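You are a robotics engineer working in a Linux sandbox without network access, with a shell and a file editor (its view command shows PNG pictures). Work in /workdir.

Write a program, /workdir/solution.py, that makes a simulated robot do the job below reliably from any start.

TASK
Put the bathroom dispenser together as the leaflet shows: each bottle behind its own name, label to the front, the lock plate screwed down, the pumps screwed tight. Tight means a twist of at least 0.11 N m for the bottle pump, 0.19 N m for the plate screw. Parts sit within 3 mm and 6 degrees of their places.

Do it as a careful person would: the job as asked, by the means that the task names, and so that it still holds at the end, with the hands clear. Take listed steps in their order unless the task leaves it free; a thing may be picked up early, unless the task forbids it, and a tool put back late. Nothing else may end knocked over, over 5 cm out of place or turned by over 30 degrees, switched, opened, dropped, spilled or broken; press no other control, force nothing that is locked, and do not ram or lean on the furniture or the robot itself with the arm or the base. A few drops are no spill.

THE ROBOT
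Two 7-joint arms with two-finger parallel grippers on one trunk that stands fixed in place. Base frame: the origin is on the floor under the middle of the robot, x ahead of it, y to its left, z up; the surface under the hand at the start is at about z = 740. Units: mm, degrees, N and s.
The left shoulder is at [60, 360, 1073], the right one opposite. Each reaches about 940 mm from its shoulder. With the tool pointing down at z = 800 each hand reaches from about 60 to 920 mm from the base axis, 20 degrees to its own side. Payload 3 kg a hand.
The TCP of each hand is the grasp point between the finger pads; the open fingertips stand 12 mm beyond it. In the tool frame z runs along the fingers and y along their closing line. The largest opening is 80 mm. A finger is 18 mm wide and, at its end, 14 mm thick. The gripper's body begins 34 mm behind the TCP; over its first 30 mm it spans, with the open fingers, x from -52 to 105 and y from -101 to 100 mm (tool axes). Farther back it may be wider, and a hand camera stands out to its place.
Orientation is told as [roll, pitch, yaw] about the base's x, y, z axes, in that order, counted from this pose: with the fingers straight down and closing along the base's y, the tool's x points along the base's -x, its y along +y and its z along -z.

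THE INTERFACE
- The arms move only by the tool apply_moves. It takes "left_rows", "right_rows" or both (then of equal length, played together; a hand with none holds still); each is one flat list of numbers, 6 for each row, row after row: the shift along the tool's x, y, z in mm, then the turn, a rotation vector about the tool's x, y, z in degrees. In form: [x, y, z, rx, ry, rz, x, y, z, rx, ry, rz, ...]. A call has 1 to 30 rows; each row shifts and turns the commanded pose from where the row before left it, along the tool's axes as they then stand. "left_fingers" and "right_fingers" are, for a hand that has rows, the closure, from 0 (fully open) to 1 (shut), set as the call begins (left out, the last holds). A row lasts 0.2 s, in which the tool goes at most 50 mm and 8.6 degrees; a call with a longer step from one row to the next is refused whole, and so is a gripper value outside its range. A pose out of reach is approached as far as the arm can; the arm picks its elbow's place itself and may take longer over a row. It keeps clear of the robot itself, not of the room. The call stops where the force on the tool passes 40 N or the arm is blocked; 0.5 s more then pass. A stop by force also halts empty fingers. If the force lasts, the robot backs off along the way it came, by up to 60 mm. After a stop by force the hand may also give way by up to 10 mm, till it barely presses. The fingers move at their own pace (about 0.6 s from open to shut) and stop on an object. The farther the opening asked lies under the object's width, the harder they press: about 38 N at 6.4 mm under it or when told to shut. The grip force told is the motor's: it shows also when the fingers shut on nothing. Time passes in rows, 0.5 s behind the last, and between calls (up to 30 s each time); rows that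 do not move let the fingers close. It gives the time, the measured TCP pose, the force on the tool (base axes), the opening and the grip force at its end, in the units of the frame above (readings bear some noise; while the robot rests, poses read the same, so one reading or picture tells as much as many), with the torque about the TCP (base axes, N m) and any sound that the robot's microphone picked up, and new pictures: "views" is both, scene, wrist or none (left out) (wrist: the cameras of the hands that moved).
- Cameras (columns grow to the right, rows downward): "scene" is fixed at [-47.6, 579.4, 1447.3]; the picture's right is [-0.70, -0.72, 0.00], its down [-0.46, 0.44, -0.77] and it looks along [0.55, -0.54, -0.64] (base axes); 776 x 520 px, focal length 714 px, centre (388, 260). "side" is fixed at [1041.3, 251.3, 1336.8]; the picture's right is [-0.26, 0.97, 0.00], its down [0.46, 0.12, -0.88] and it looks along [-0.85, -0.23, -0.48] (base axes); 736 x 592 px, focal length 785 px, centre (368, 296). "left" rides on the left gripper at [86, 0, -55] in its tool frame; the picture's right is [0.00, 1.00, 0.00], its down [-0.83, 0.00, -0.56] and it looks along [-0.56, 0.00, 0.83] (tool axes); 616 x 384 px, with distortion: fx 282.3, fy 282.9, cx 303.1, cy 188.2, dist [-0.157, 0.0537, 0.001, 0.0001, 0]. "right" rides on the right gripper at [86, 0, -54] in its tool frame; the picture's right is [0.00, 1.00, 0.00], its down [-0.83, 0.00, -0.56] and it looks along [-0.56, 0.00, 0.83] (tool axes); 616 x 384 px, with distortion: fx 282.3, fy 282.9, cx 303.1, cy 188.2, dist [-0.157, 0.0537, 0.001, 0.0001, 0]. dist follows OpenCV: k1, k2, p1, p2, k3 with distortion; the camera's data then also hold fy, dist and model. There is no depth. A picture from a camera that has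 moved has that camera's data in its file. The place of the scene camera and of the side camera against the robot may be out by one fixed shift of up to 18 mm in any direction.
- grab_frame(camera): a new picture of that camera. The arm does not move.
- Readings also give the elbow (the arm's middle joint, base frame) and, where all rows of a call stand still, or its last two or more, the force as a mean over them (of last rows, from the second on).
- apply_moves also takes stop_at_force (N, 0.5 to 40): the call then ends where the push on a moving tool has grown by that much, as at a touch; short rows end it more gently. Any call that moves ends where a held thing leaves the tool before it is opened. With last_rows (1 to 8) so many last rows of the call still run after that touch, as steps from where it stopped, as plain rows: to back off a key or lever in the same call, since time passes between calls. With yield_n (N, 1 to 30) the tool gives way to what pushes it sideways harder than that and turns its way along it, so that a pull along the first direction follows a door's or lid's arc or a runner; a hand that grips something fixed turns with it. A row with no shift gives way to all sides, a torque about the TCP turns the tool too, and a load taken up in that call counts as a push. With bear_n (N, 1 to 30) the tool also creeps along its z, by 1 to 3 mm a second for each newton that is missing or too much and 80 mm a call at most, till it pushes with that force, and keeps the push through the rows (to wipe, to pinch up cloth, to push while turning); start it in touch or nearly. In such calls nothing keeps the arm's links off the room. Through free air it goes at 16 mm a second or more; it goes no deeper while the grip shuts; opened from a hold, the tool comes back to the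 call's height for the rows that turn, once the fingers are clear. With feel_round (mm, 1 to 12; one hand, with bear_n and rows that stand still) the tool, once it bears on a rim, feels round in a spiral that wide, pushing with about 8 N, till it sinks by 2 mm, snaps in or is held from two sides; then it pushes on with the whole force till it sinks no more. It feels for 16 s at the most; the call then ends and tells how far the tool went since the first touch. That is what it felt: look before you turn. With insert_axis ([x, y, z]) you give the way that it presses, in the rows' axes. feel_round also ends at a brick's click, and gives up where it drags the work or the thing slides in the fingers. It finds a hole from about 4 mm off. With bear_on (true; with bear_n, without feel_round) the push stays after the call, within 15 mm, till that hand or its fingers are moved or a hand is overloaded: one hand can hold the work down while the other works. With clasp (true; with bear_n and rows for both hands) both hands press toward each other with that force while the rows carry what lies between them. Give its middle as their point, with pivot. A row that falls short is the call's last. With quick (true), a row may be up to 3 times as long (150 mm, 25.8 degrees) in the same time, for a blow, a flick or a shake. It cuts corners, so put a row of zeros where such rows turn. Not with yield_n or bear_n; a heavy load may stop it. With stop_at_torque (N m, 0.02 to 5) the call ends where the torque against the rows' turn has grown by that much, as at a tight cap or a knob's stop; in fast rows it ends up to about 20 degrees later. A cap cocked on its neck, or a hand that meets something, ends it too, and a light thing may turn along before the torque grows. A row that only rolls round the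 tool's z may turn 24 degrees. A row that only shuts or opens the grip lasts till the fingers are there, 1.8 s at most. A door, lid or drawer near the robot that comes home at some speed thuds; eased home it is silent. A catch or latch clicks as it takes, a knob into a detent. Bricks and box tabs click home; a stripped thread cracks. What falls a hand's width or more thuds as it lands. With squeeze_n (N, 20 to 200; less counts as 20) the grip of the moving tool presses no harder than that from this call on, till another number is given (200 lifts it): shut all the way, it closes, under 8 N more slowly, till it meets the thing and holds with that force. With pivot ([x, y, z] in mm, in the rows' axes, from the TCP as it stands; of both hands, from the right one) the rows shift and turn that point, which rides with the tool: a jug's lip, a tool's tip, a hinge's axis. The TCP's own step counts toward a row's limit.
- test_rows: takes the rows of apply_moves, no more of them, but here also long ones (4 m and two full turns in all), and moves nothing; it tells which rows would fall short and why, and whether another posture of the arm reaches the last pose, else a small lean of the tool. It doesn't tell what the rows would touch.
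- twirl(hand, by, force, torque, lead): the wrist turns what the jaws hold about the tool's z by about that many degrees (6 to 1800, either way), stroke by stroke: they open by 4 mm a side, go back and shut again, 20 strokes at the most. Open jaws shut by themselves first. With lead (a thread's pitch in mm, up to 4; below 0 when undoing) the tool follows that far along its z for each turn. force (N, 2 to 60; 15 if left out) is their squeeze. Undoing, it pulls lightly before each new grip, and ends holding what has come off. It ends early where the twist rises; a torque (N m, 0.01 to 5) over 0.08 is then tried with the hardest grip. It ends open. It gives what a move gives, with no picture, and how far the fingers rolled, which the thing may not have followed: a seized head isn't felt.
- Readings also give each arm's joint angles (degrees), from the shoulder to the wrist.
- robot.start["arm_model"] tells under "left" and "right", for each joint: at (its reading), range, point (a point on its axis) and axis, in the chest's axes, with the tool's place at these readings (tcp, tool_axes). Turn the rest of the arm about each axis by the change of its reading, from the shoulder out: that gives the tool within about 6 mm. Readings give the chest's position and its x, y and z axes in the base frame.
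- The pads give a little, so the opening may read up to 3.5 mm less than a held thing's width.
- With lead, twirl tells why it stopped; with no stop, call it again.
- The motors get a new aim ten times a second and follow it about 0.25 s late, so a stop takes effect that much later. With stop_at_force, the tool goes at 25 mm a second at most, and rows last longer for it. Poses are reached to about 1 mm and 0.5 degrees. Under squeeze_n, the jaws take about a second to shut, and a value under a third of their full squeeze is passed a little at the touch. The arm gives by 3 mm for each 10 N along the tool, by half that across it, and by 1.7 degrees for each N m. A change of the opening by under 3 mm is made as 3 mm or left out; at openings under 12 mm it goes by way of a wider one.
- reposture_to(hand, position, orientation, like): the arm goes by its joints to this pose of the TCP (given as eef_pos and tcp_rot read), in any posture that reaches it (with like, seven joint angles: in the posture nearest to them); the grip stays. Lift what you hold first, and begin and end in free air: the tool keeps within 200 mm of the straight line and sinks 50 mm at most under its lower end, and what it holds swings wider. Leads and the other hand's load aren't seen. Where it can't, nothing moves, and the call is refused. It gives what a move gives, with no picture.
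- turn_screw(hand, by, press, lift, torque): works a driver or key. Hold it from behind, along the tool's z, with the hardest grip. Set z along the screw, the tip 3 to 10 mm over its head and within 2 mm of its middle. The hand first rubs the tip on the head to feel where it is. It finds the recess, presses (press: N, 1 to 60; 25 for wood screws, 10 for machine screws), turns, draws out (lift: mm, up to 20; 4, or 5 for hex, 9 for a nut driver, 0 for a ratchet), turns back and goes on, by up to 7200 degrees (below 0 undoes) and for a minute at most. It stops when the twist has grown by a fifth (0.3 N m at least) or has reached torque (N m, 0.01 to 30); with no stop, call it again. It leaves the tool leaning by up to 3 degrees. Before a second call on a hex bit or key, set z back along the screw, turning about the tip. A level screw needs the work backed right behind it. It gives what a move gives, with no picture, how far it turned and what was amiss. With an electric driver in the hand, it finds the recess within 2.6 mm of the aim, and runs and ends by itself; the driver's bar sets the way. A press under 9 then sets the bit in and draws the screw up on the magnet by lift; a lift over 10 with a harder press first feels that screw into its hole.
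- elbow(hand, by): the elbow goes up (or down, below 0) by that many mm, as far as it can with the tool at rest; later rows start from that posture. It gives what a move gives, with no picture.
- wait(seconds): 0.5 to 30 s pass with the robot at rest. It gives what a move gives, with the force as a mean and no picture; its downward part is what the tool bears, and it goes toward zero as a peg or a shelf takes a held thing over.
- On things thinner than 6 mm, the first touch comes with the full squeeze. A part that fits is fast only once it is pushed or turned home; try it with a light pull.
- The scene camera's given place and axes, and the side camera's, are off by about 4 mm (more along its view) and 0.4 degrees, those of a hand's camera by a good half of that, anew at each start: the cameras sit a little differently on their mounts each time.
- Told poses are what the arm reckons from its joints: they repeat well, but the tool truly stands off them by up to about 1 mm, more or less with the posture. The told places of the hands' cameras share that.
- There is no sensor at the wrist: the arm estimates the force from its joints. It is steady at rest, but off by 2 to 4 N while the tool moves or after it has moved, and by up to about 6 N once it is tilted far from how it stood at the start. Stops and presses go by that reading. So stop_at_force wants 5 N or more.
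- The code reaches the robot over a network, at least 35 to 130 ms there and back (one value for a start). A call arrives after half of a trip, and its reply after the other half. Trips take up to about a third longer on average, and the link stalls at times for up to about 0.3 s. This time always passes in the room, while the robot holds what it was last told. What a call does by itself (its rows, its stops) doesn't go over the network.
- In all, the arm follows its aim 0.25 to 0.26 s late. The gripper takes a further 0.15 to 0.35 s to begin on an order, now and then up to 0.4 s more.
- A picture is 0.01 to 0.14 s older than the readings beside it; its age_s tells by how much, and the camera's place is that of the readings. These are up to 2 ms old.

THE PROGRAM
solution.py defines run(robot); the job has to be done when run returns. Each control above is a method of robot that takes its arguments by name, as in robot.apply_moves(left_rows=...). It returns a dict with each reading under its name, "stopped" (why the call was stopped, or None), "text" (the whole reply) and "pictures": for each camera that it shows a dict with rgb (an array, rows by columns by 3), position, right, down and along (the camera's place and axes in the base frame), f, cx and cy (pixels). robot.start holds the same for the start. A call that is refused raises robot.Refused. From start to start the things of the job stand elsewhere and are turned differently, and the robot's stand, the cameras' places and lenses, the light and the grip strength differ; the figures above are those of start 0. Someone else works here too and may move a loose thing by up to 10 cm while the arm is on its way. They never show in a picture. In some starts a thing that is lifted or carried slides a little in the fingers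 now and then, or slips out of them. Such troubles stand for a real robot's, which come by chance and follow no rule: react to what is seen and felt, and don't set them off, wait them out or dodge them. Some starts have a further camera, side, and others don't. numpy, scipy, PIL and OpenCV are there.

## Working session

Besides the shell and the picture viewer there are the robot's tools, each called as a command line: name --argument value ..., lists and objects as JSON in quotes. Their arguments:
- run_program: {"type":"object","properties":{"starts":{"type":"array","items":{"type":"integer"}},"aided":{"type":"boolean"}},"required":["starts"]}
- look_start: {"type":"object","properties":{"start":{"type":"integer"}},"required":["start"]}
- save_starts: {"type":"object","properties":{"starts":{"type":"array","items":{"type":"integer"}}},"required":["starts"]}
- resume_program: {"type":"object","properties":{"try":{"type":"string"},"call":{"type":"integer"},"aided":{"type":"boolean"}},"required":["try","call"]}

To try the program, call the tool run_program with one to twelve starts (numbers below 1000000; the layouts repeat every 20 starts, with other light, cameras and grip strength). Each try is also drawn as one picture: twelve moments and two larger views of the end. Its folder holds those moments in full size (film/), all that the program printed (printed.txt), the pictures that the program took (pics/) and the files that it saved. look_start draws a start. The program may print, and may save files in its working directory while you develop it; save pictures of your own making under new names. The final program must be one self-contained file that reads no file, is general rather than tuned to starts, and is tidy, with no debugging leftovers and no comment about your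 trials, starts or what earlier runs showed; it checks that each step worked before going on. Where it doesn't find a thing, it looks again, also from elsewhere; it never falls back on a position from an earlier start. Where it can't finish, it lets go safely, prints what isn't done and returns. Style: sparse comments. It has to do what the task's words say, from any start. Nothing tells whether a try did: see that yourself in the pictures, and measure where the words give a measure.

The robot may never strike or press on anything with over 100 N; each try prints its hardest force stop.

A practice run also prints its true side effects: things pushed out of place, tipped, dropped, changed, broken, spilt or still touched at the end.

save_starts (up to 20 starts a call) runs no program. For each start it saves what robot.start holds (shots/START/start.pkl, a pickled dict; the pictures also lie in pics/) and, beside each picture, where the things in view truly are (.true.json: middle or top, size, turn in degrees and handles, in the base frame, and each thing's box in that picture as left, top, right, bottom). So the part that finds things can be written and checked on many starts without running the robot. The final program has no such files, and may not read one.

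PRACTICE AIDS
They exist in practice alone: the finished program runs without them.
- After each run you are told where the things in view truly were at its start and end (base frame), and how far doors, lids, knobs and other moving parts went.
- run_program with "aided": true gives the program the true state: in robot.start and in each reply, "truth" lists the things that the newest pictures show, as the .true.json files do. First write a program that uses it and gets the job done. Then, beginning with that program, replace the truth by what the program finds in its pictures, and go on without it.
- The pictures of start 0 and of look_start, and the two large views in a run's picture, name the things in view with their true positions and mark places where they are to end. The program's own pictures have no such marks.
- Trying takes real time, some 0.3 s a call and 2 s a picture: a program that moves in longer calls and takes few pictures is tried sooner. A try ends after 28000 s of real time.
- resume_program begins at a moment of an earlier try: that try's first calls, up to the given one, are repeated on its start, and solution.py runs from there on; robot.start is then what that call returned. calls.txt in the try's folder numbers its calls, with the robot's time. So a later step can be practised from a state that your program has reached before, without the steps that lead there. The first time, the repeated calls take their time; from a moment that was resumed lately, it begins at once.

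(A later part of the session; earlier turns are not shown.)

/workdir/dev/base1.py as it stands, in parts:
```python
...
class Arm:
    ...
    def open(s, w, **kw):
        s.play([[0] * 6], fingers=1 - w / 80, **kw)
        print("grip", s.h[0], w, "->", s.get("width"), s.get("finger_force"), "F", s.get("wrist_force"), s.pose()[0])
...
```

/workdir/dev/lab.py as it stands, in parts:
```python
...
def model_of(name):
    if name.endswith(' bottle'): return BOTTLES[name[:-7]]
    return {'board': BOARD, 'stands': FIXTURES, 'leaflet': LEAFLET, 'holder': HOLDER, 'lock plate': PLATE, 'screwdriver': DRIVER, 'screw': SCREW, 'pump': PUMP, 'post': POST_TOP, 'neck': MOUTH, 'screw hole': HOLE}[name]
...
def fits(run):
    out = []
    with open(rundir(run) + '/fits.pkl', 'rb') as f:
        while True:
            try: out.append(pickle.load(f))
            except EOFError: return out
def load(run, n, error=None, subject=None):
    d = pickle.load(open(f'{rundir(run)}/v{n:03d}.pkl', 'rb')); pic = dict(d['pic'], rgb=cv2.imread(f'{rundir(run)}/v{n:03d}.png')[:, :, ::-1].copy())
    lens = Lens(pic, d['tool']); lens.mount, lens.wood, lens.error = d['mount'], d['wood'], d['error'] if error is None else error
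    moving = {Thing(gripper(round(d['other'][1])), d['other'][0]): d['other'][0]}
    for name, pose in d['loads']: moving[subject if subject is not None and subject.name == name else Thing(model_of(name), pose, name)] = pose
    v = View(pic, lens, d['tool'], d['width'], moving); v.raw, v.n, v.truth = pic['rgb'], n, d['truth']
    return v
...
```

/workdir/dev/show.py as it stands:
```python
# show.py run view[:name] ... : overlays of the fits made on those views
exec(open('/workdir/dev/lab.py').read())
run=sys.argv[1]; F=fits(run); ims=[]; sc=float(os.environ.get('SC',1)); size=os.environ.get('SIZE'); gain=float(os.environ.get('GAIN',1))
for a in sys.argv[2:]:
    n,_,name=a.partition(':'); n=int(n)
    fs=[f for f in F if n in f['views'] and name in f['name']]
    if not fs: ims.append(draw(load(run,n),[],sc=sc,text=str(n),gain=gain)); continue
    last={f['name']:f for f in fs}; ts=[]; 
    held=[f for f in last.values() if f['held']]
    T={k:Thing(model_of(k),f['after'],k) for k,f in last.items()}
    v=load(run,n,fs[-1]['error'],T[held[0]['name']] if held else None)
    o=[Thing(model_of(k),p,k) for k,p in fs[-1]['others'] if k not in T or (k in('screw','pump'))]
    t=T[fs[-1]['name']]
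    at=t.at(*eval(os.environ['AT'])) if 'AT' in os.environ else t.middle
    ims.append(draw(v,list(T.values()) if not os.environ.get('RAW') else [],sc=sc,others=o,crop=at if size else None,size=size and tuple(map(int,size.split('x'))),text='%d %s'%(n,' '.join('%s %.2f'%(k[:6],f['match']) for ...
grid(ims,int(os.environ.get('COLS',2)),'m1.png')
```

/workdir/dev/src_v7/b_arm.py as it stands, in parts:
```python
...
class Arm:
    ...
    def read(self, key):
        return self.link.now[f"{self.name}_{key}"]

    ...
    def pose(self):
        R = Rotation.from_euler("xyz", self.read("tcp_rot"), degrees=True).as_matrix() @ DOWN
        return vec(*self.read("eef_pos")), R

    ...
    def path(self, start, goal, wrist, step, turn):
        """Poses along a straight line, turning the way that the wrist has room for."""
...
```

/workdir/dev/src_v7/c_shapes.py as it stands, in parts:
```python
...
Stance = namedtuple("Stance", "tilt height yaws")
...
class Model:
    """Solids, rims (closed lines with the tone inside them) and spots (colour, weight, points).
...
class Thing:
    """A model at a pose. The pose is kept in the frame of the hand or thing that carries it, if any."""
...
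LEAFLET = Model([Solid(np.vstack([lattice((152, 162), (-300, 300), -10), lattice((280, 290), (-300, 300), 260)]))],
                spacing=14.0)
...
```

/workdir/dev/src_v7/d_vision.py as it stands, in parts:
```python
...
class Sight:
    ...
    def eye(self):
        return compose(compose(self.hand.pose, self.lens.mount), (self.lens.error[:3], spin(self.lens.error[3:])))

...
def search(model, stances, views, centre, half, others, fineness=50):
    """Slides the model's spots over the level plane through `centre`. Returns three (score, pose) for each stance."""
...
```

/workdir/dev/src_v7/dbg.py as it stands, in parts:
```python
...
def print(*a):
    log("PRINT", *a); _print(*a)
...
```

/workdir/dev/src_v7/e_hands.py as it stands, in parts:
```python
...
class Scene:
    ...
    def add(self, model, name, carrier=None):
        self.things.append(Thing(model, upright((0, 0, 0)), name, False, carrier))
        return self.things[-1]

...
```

```bash
cd /workdir; ls runs/043_start44 | grep -v -E "^v[0-9]|^state" ; ls runs/043_start44/film | head -20; cat dev/lab.py | head -60
```

```text
calls.txt
film
film.png
fits.pkl
log.txt
pics
printed.txt
solution.py
00_0s.png
01_33s.png
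02_77s.png
03_115s.png
04_169s.png
05_235s.png
06_294s.png
07_406s.png
08_574s.png
09_719s.png
10_857s.png
11_967s.png
# offline bench: loads the sources and the views and fits that a dev run saved
import os; os.environ['OMP_NUM_THREADS']='1'; os.environ['OPENBLAS_NUM_THREADS']='1'
import glob, pickle, sys, time
import numpy as np
np.set_printoptions(suppress=True, precision=2, linewidth=220)
SRC = sorted(glob.glob('/workdir/dev/src/[a-z]_*.py'))
exec(compile(''.join(open(f).read() for f in SRC), 'src', 'exec'), globals())
def model_of(name):
    if name.endswith(' bottle'): return BOTTLES[name[:-7]]
    return {'board': BOARD, 'stands': FIXTURES, 'leaflet': LEAFLET, 'holder': HOLDER, 'lock plate': PLATE, 'screwdriver': DRIVER, 'screw': SCREW, 'pump': PUMP, 'post': POST_TOP, 'neck': MOUTH, 'screw hole': HOLE}[name]
def rundir(r): return sorted(glob.glob(f'/workdir/runs/{r}*'))[-1] if '_' in str(r) else sorted(glob.glob(f'/workdir/runs/*_start{r}'))[-1]
def fits(run):
    out = []
    with open(rundir(run) + '/fits.pkl', 'rb') as f:
        while True:
            try: out.append(pickle.load(f))
            except EOFError: return out
def load(run, n, error=None, subject=None):
    d = pickle.load(open(f'{rundir(run)}/v{n:03d}.pkl', 'rb')); pic = dict(d['pic'], rgb=cv2.imread(f'{rundir(run)}/v{n:03d}.png')[:, :, ::-1].copy())
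    lens = Lens(pic, d['tool']); lens.mount, lens.wood, lens.error = d['mount'], d['wood'], d['error'] if error is None else error
    moving = {Thing(gripper(round(d['other'][1])), d['other'][0]): d['other'][0]}
    for name, pose in d['loads']: moving[subject if subject is not None and subject.name == name else Thing(model_of(name), pose, name)] = pose
    v = View(pic, lens, d['tool'], d['width'], moving); v.raw, v.n, v.truth = pic['rgb'], n, d['truth']
    return v
def replay(run, f, when='after'):
    t = Thing(model_of(f['name']), f[when], f['name'])
    return t, [load(run, n, f['error'], t if f['held'] else None) for n in f['views']], [Thing(model_of(n), p, n) for n, p in f['others']]
def grid(ims, cols, out, sc=1):
    H = max(i.shape[0] for i in ims); W = max(i.shape[1] for i in ims); rows = (len(ims) + cols - 1) // cols
    M = np.zeros((rows * (H + 2), cols * (W + 2), 3), np.uint8)
    for k, i in enumerate(ims):
        if i.ndim == 2: i = np.dstack([i] * 3)
        M[k // cols * (H + 2):k // cols * (H + 2) + i.shape[0], k % cols * (W + 2):k % cols * (W + 2) + i.shape[1]] = i
    if sc != 1: M = cv2.resize(M, None, fx=sc, fy=sc, interpolation=cv2.INTER_AREA if sc < 1 else cv2.INTER_CUBIC)
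    cv2.imwrite('/workdir/viz/' + out, M[:, :, ::-1])
def draw(view, things, sc=2, crop=None, others=(), size=None, text='', gain=1):
    im = cv2.resize(np.uint8(np.clip(view.raw * float(gain), 0, 255)), None, fx=sc, fy=sc, interpolation=cv2.INTER_CUBIC)
    for t in things:
        P, n, tone = outline(t, view, [o for o in (*things, *others) if o is not t])
        for u, k in zip(view.project(carry(t.pose, P)), tone):
            cv2.circle(im, tuple(np.int32(((u + .5) * sc - .5) * 16)), 14, {0: (255, 0, 255), 1: (255, 0, 0), -1: (0, 255, 255), 2: (0, 255, 0), 3: (255, 0, 0)}[int(k)], -1, cv2.LINE_AA, 4)
    if crop is not None:
        u = np.int32(view.project(vec(*crop)) * sc); w, h = size or (300, 300)
        im = np.pad(im, ((2000, 2000), (2000, 2000), (0, 0)))[2000 + u[1] - h // 2:2000 + u[1] + h // 2, 2000 + u[0] - w // 2:2000 + u[0] + w // 2]
    im = np.ascontiguousarray(im[::-1, ::-1])
    if text: cv2.putText(im, text, (3, 14), cv2.FONT_HERSHEY_SIMPLEX, 0.45, (255, 255, 255), 1, cv2.LINE_AA)
    return im
def classes(view):
    col = dict(wood=(150, 100, 40), table=(150, 220, 200), green=(0, 200, 0), orange=(255, 100, 0), yellow=(255, 255, 0), dark=(0, 0, 200), light=(255, 255, 255))
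    return np.uint8(np.clip(sum(view.maps[k][..., None] * vec(*c) for k, c in col.items()), 0, 255) * (0.5 + 0.5 * view.open_area([])[..., None]))[::-1, ::-1]
def resid(thing, view, others=(), reach=2):
    p, o, t = outline(thing, view, others); px = view.project(carry(thing.pose, p)); off, s = nearest_edges(view, px, o, t, reach)
    return p, off * np.linalg.norm(carry(thing.pose, p) - view.eye[0], axis=1) / 282, s
```

View /workdir/runs/043_start44/film/11_967s.png

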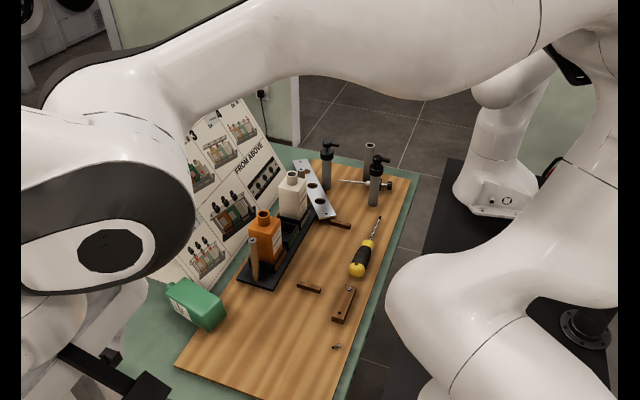

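```bash
cd /workdir; sed -n 325,384p runs/043_start44/log.txt | cut -c1-175; sed -n 425,441p runs/043_start44/log.txt | cut -c1-175
```

```text
 575  view 80 left [453.2 269.6 965.6] [0.1, 18.1, -0.1] q [-68 -29  78 138  31  72 -13] elb [  84  201 1357]
 580  view 81 left [491.6 311.6 951.8] [-0.2, -13.8, -150.2] q [ -50   -5   54  139   14   56 -156] elb [ 124  333 1392]
 583  view 82 left [492.6 231.6 951.5] [0.1, -13.9, 149.9] q [ -40    1   58  135   -4   58 -190] elb [ 143  339 1388]
 583 # spot shower gel bottle   call 285
 583   fit shower gel m0.17 v80,81,82 [407.4 286.1 750.2] yaw 4.8 tilt 0.0 d [ 0.5 -0.2  0. ] 4.8  | err -15.6  15.1  42.2 tyaw -89 tilt 90
 583   fit shower gel m0.70 v80,81,82 [422.9 313.2 775.2] yaw -90.2 tilt 90.0 d [-1.9  2.3  0. ] 0.2  | err  -0.4 -24.8   0.2 tyaw -89 tilt 90
 583   fit shower gel m0.84 v80,81,82 [422.5 204.2 775.2] yaw 89.8 tilt 90.0 d [0.1 0.  0. ] 0.0  | err  -0.3   0.2   0.2 tyaw -89 tilt 90
 587  view 83 left [471.  306.5 931.4] [0.3, -14.1, -150.1] q [ -51   -7   56  144   17   53 -158] elb [ 118  324 1392]
 587   fit shower gel m0.82 v83 [422.5 204.3 775.2] yaw 89.8 tilt 90.0 d [-0.   0.1  0. ] 0.0  | err  -0.3   0.3   0.2 tyaw -89 tilt 90
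 587   plan shower gel bottle ('0.88', 'left', 'yaw 90 z101 lean35 open66') 0.2s
 587 # pick shower gel bottle  call 287
 596  view 84 left [422.5 304.6 933.6] [0.1, 35.0, 90.1] q [-71 -33  66 155  70  74  36] elb [  85  199 1356]
 596   fit shower gel m0.87 v84 [422.3 204.7 775.2] yaw 89.8 tilt 90.0 d [-0.2  0.4  0. ] 0.0  | err  -0.4   0.7   0.2 tyaw -89 tilt 90
 598  view 85 left [422.9 305.7 823.9] [-0.2, 35.1, 89.7] q [-107  -25  108  153   81   60   23] elb [ 181  232 1348]
 598   fit shower gel m0.90 v85 [422.4 204.3 775.2] yaw 89.7 tilt 90.0 d [ 0.1 -0.5  0. ] 0.1  | err  -0.2   0.3   0.2 tyaw -89 tilt 90
 599   settle -> None l [423.2 304.7 824.1] [-0.2, 35.1, 89.7] F [1.1, -1.5, -2.8] Tz 0.06 w 68.0
 602   sink -> False l [423.1 305.3 782.8] [-0.2, 35.2, 89.7] F [0.2, -1.8, -1.2] Tz 0.2 w 68.0
 604   close_on -> None l [423.  305.3 782.7] [0.0, 34.9, 89.8] F [0.0, -2.4, -2.4] Tz 0.18 w 50.0
 606 # set_down left  call 297
 609    >> heard: thud
 609    >> stopped in row 9 (left hand): the held thing left the tool; the commanded pose is now the measured one
 609 PRINT Could not seat the shower gel bottle: the left arm was stopped: stopped in row 9 (left hand): the held thing left the tool; the commanded pose is now the measured o
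 614  view 86 right [ 419.4 -250.5  960.1] [0.0, -0.2, 90.2] q [ 21 -20  -4 158  -2  42 -72] elb [  34 -376 1398]
 614   fit lock plate m0.70 v86 [ 419.4 -251.6  949.2] yaw 0.4 tilt 0.5 d [-0.  -0.9 -1.2] 0.4 HELD | err   0.4  -0.6   1.7 tyaw 0 tilt 0
 614   fit lock plate m0.81 v86 [ 419.4 -251.1  948.6] yaw 0.4 tilt 0.2 d [-0.  -0.4 -1.8] 0.2 HELD | err   0.4  -0.1   1.1 tyaw 0 tilt 0
 614 # find holder call 303
 618  view 87 left [401.3  -4.7 931.4] [0.2, -14.2, -0.1] q [-41 -58  91 138  66  52   7] elb [ -88  120 1237]
 618   fit holder     m0.80 v87 [463.    0.1 750.2] yaw 0.0 tilt 0.0 d [0.6 0.1 0. ] 0.2  | err   0.0   0.1   2.2 tyaw 0 tilt 0
 618 ===== seat the shower gel bottle call 306
 618 # seat_bottle shower gel bottle call 306
 618 # find shower gel bottle call 306
 621  view 88 left [416.6 255.9 965.3] [-0.1, 18.0, -0.1] q [-62 -41  73 143  40  77 -18] elb [  41  157 1328]
 627  view 89 left [467.3 258.1 950.2] [0.0, -13.9, 179.7] q [ -41   -7   54  141   10   58 -175] elb [ 110  316 1393]
 631  view 90 left [441.7 354.5 989.3] [0.1, -14.5, -120.1] q [ -49  -24   44  148   32   64 -147] elb [  53  264 1385]
 631 # spot shower gel bottle   call 312
 631   fit shower gel m0.21 v88,89,90 [510.2 251.3 750.2] yaw 79.8 tilt 0.0 d [-2.9  0.7  0. ] 4.2  | err -39.8  27.3  46.2 tyaw 90 tilt 97
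 631   fit shower gel m0.28 v88,89,90 [506.7 235.7 750.2] yaw 72.5 tilt 0.0 d [ 0.3 -1.5  0. ] 6.5  | err -43.3  11.7  46.2 tyaw 90 tilt 97
 631   fit shower gel m0.35 v88,89,90 [544.9 334.7 843.9] yaw 30.2 tilt 110.3 d [-0.9 -4.4  3.4] 9.7  | err  49.2 142.4  49.7 tyaw 90 tilt 97
 631   fit shower gel m0.37 v88,89,90 [547.2 340.4 819.7] yaw 25.8 tilt 100.3 d [ 1.4  1.3 -3.8] 2.5  | err  56.5 145.2  36.7 tyaw 90 tilt 97
 645  view 91 left [489.5 221.5 989.9] [0.0, -14.1, 179.9] q [ -42   -6   58  132    9   64 -170] elb [ 116  316 1392]
 651  view 92 left [408.2 218.9 965.5] [-0.1, 18.0, 0.1] q [-58 -41  74 143  42  78 -14] elb [  25  156 1325]
 655  view 93 left [432.7 318.4 989.6] [0.1, -14.0, -120.0] q [ -39  -25   40  150   32   62 -141] elb [  33  271 1386]
 655 # spot shower gel bottle   call 318
 655   fit shower gel m0.22 v91,92,93 [507.1 239.4 750.2] yaw 78.4 tilt 0.0 d [ 4.4 -1.3  0. ] 5.6  | err -42.9  15.4  46.2 tyaw 90 tilt 97
 655   fit shower gel m0.26 v91,92,93 [522.6 215.4 875.3] yaw -5.0 tilt 165.3 d [-0.2 -1.5  2.5] 7.5  | err -36.8   5.7  39.5 tyaw 90 tilt 97
 655   fit shower gel m0.29 v91,92,93 [523.3 205.3 903.5] yaw -103.3 tilt 163.2 d [ 0.5 -7.9  2.7] 6.4  | err -33.6  -0.6  68.4 tyaw 90 tilt 97
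 670  view 94 left [411.1   2.2 965. ] [0.2, -0.1, -179.9] q [ -36    4   81  135   -5   44 -131] elb [ 133  312 1388]
 676  view 95 left [345.4  -0.8 964.7] [0.0, 0.0, 0.2] q [-31 -38  81 140  47  58  18] elb [ -57  193 1328]
 680  view 96 left [377.2  80.4 951. ] [0.0, -14.0, -90.0] q [-12 -20  53 153  46  39 -85] elb [  11  283 1387]
 680 # spot shower gel bottle   call 324
 680   fit shower gel m0.00 v94,95,96 [463.   70.1 762.2] yaw 0.0 tilt 0.0 d [-0.  0.  0.] 0.0  | err -87.0 -153.9  58.2 tyaw 90 tilt 97
 680   fit shower gel m0.64 v94,95,96 [463.2  72.3 750.2] yaw 83.3 tilt 0.0 d [0.4 2.5 0. ] 0.7  | err -86.8 -151.7  46.2 tyaw 90 tilt 97
 697  view 97 right [ 502.9 -334.4  968.7] [0.2, 0.0, 59.8] q [ 12  -9  -8 146  -2  44 -55] elb [  93 -366 1398]
 701  view 98 right [429.7 -58.9 968.6] [-0.1, 0.1, -29.8] q [ 19  -4  20 140   2  44  68] elb [ 104 -315 1394]
 708  view 99 right [415.1 -55.2 968.9] [0.1, 0.0, -179.8] q [  29   -5   12  141    2   44 -141] elb [  97 -320 1395]
 708 # spot shower gel bottle   call 332
 708   fit shower gel m0.00 v97,98,99 [ 291.8 -203.9  750.2] yaw 29.3 tilt 0.0 d [0.6 2.1 0. ] 0.7  | err -258.2 -427.9  46.2 tyaw 90 tilt 97
 708   fit shower gel m0.22 v97,98,99 [ 233.9 -120.5  750.2] yaw 25.5 tilt 0.0 d [-3.8  0.7  0. ] 7.5  | err -316.1 -344.5  46.2 tyaw 90 tilt 97
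 708 PRINT Could not seat the shower gel bottle: the shower gel bottle was not found.
 725  view 100 right [415.  -55.2 968.6] [0.1, 0.0, -179.8] q [  29   -5   12  141    2   44 -141] elb [  97 -320 1395]
 820 ===== take the lock plate call 373
 820 # take_plate call 373
 820 # find lock plate call 373
 826  view 113 right [ 482.8 -203.7  963. ] [0.0, 17.8, 59.9] q [ 22   0   2 134 -12  62 -29] elb [ 135 -327 1389]
 829  view 114 right [ 509.2 -298.2  948. ] [-0.1, -14.2, 119.8] q [  14   -2  -10  140   16   49 -127] elb [ 130 -357 1392]
 832  view 115 right [ 502.5 -228.8  963. ] [0.0, -0.1, 180.0] q [  21   -5   -4  142    0   43 -163] elb [ 111 -347 1395]
 832 # spot lock plate   call 379
 832   fit lock plate m0.57 v113,114,115 [ 469.4 -206.7  762.2] yaw 36.7 tilt 0.0 d [ 0.1 -0.9  0. ] 0.7  | err  -0.6   0.3   4.7 tyaw 37 tilt 176
 832   fit lock plate m1.00 v113,114,115 [ 469.8 -206.2  757. ] yaw 36.9 tilt 4.1 d [ 0.5 -1.4 -3.3] 4.5  | err  -0.2   0.6  -0.6 tyaw 37 tilt 176
 858  view 116 right [ 506.5 -230.4  966.4] [-0.1, 0.0, 150.0] q [  19   -5   -3  142    0   43 -134] elb [ 111 -347 1395]
 858   fit lock plate m1.00 v116 [ 470.  -206.1  757. ] yaw 36.8 tilt 4.1 d [0.2 0.  0. ] 0.1  | err   0.1   0.7  -0.6 tyaw 37 tilt 176
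 858 # fetch lock plate  call 381
 858   plan lock plate None 0.1s
 858 # shift lock plate  call 381
 858   plan lock plate None 0.1s
 858 PRINT Could not take the lock plate: no hand can get at the lock plate.
 867 # find holder call 389
```

```bash
cd /workdir; RAW=1 SC=1 COLS=2 python3 dev/show.py 043_start44 88 89 91 93 2>&1 | tail -3; python3 - <<'E'
import pickle
d=pickle.load(open('/workdir/runs/043_start44/v089.pkl','rb'))
for t in d['truth']:
    if 'gel' in t['name'] or 'leaf' in t['name'] or 'board' in t['name'] or 'table' in t['name']: print({k:v for k,v in t.items() if k not in('box',)})
E
```

```text
{'name': 'shower gel dispenser bottle', 'centre': [550.0, 224.0, 771.0], 'size': [50.0, 50.0, 134.0], 'yaw': 0.0, 'tilt': 97, 'foot_top_z': [737.0, 805.0]}
{'name': 'dispenser job board', 'centre': [378.0, 0.0, 800.0], 'size': [680.0, 280.0, 120.0], 'yaw': -90.0, 'tilt': 0, 'foot_top_z': [740.0, 860.0]}
{'name': 'dispenser leaflet', 'centre': [640.0, -24.0, 873.0], 'size': [420.0, 193.0, 265.0], 'yaw': -91.0, 'tilt': 0, 'foot_top_z': [740.0, 1005.0]}
```

View /workdir/viz/m1.png

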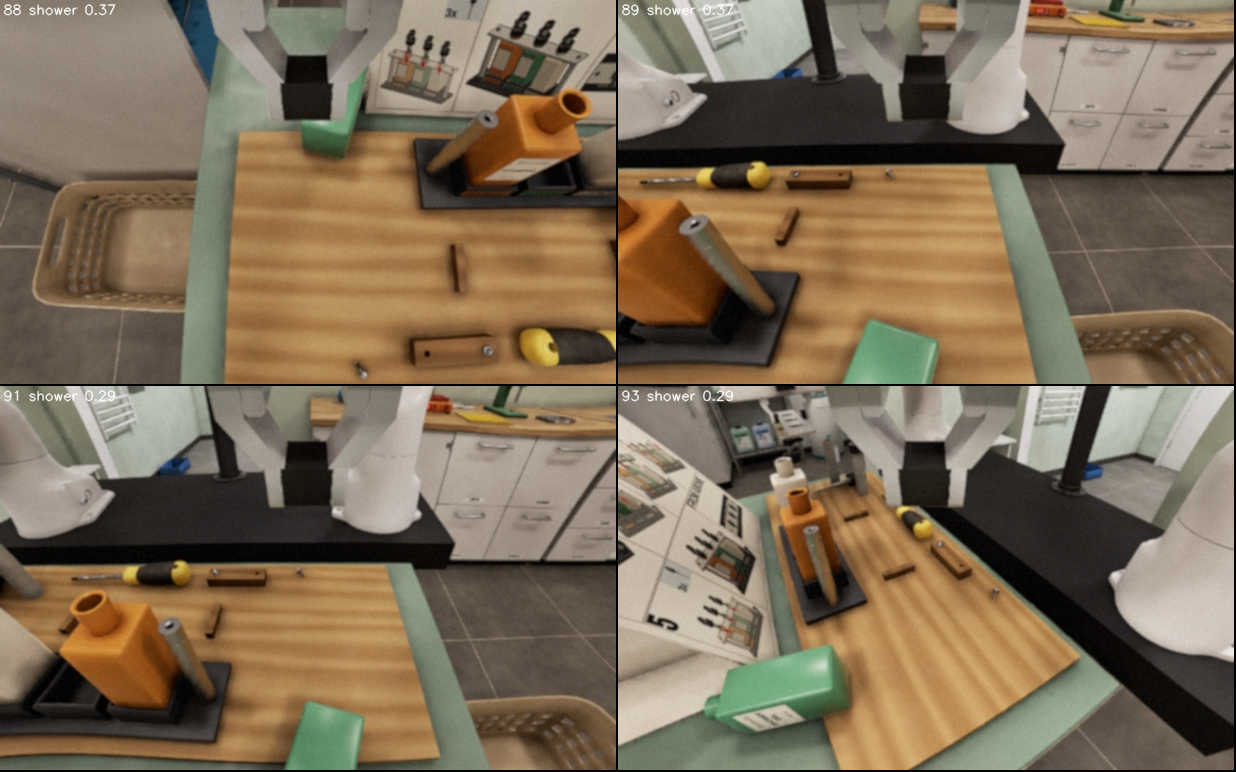

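```bash
cd /workdir; python3 - <<'E'
import json,glob,numpy as np
for s in range(20):
    T={}
    for f in glob.glob(f'shots/{s}/**/*.true.json',recursive=True):
        d=json.load(open(f)); d=d if isinstance(d,list) else d.get('things',d)
        for t in d: T[t['name']]=t
    b=[t for n,t in T.items() if 'board' in n][0]; l=[t for n,t in T.items() if 'leaflet' in n][0]
    yaw=np.radians(b['yaw']+90); d=np.array(l['centre'][:2])-b['centre'][:2]; c,si=np.cos(yaw),np.sin(yaw)
    bs=[np.array(t['centre'][:2])-b['centre'][:2] for n,t in sorted(T.items()) if 'bottle' in n and 'pump' not in n]
    print(s,b['centre'][:2],b['yaw'],'leaf',np.round([c*d[0]+si*d[1],-si*d[0]+c*d[1]]),l['yaw']-b['yaw'],l['size'],'bottles',*[x.astype(int) for x in bs])
print(list(T))
E
```

```text
0 [428.0, 50.0] -90.0 leaf [262.   9.] 0.0 [420.0, 193.0, 265.0] bottles [  3 198] [-75 300] [ 70 290]
1 [428.0, -100.0] -90.0 leaf [257.   0.] 0.0 [420.0, 193.0, 265.0] bottles [  3 223] [-75 300] [ 70 290]
2 [378.0, -100.0] -90.0 leaf [257.   0.] 0.0 [420.0, 193.0, 265.0] bottles [-23 197] [-75 300] [ 56 310]Traceback (most recent call last):
  File "<stdin>", line 7, in <module>
IndexError: list index out of range
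```

```bash
cd /workdir; python3 - <<'E'
import json,glob,numpy as np
for s in range(20):
    T={}
    for f in glob.glob(f'shots/{s}/**/*.true.json',recursive=True):
        d=json.load(open(f)); d=d if isinstance(d,list) else d.get('things',d)
        for t in d: T[t['name']]=t
    b=[t for n,t in T.items() if 'board' in n]; l=[t for n,t in T.items() if 'leaflet' in n]
    if not(b and l): print(s,'-'); continue
    b,l=b[0],l[0]
    d=np.array(l['centre'][:2])-b['centre'][:2]
    bs=[np.array(t['centre'][:2])-b['centre'][:2] for n,t in sorted(T.items()) if 'bottle' in n and 'pump' not in n]
    print(s,b['yaw'],'leaf',d.astype(int),l['yaw']-b['yaw'],'bottles',*[x.astype(int) for x in bs])
E
```

```text
0 -90.0 leaf [262   9] 0.0 bottles [  3 198] [-75 300] [ 70 290]
1 -90.0 leaf [257   0] 0.0 bottles [  3 223] [-75 300] [ 70 290]
2 -90.0 leaf [257   0] 0.0 bottles [-23 197] [-75 300] [ 56 310]
3 -
4 -90.0 leaf [262 -24] -1.0 bottles [-22 224] [-75 300] [ 77 308]
5 -90.0 leaf [260  17] -1.0 bottles [-10 205] [-92 278] [ 70 290]
6 -90.0 leaf [254 -42] 0.0 bottles [-10 205] [-75 300] [ 70 290]
7 -90.0 leaf [256  18] -1.0 bottles [-10 205] [-75 300] [ 70 290]
8 -90.0 leaf [257   0] 0.0 bottles [-10 205] [-75 300] [ 70 290]
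9 -90.0 leaf [257   0] 0.0 bottles [-10 205] [-79 275] [ 70 290]
10 -
11 -90.0 leaf [261  -8] 0.0 bottles [-10 205] [-71 284] [ 90 306]
12 -90.0 leaf [257 -12] 0.0 bottles [ -1 187] [-75 300] [ 70 290]
13 -90.0 leaf [258 -29] -2.0 bottles [  4 183] [-64 283] [ 70 290]
14 -90.0 leaf [259   7] 0.0 bottles [-20 193] [-75 300] [ 70 290]
15 -90.0 leaf [261 -82] 0.0 bottles [-10 205] [-75 300] [ 61 271]
16 -90.0 leaf [258   0] -1.0 bottles [-10 205] [-75 300] [ 81 297]
17 -90.0 leaf [260  -4] -1.0 bottles [-10 205] [-75 300] [ 83 290]
18 -
19 -90.0 leaf [265 -10] 0.0 bottles [  1 217] [-75 300] [ 70 290]
```

```bash
cd /workdir; cat > dev/t32.py <<'E'
# leaflet's sideways place from the survey views
exec(open('/workdir/dev/lab.py').read())
def face(ys, zs): return np.array([(161 + 0.47 * z, y, z) for y in ys for z in zs], float)
inner = [s * y for s in (1, -1) for y in (165, 175, 185, 195, 205)]; outer = [s * y for s in (1, -1) for y in (215, 225, 235, 245, 255)]
for zs in ((0, 15, 30), (0, 20, 40, 60)):
  M = Model(LEAFLET.solids, spots=[("plain", 1.0, face(inner, zs)), ("plain", -1.0, face(outer, zs))]); out = []
  seen = set()
  for d in sorted(glob.glob('/workdir/runs/0[34]*_start*'))[::-1]:
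    run = os.path.basename(d); s = int(run.split('start')[1])
    if s in seen or not os.path.exists(d + '/v012.pkl') or not os.path.exists(d + '/v001.pkl'): continue
    try: F = fits(run); views = [load(run, n) for n in range(1, 15)]
    except Exception as e: continue
    seen.add(s)
    T = {t['name']: t for v in views for t in v.truth or []}
    if 'dispenser leaflet' not in T: continue
    b = [f for f in F if f['name'] == 'board'][-1]['after']; others = [Thing(model_of(n), p, n) for n, p in [f for f in F if max(f['views']) <= 14][-1]['others'] if n != 'leaflet']
    over = [v for v in views if v.eye[0][2] > 1150]
    r = []
    for vs, o in ((over[:1], others[:3]), (over, others[:3]), (views, others)):
        (sc, pose), *_ = search(M, [Stance(b[1], 0, (0,))], vs, b[0], (0, 120), o)[0]
        r.append('%4.0f(%.2f)' % (pose[0][1] - T['dispenser leaflet']['centre'][1], sc))
    out.append('%2d: %s' % (s, ' '.join(r)))
  print(zs); print('\n'.join(' | '.join(out[i:i + 3]) for i in range(0, len(out), 3)))
E
python3 dev/t32.py
```

```text
(0, 15, 30)
60:   -3(0.33)   -3(0.38)   -3(0.33) | 58:   -0(0.26)   -0(0.58)   -0(0.59) | 50:    3(0.65)    3(0.63)    3(0.60)
44:   -0(0.44)    5(0.50)    5(0.45) | 51:    3(0.53)    3(0.54)    3(0.48) | 48:   -0(0.45)   -0(0.47)   -0(0.44)
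47:   -1(0.58)   -1(0.63)   -1(0.59) | 49:    0(0.38)    0(0.61)    0(0.56) | 40:   -8(0.43)   -3(0.47)   -3(0.47)
56:   -4(0.53)    1(0.56)   -4(0.51) | 46:   -3(0.64)   -3(0.62)   -3(0.57) | 45:    4(0.41)    4(0.46)    4(0.44)
43:    2(0.42)    2(0.51)    2(0.46) | 42:   -0(0.56)   -0(0.61)   -0(0.61) | 41:    2(0.45)    2(0.54)    2(0.57)
(0, 20, 40, 60)
60:   -3(0.33)   -3(0.34)    2(0.22) | 58:   -0(0.23)   -0(0.45)   -5(0.43) | 50:    3(0.59)    3(0.53)    3(0.46)
44:    5(0.46)    5(0.49)    5(0.36) | 51:   -2(0.41)   -2(0.43)    3(0.34) | 48:   -0(0.37)   -0(0.39)   -0(0.34)
47:   -1(0.54)   -1(0.56)   -1(0.46) | 49:    0(0.24)    0(0.42)    0(0.43) | 40:   -8(0.43)   -3(0.46)   -3(0.46)
56:   -4(0.43)   -4(0.44)    1(0.37) | 46:    2(0.56)    2(0.58)    2(0.48) | 45:    4(0.43)    4(0.47)    4(0.37)
43:    2(0.45)    2(0.50)    2(0.38) | 42:   -0(0.53)   -0(0.54)   -0(0.48) | 41:    2(0.43)    2(0.50)    2(0.45)
```

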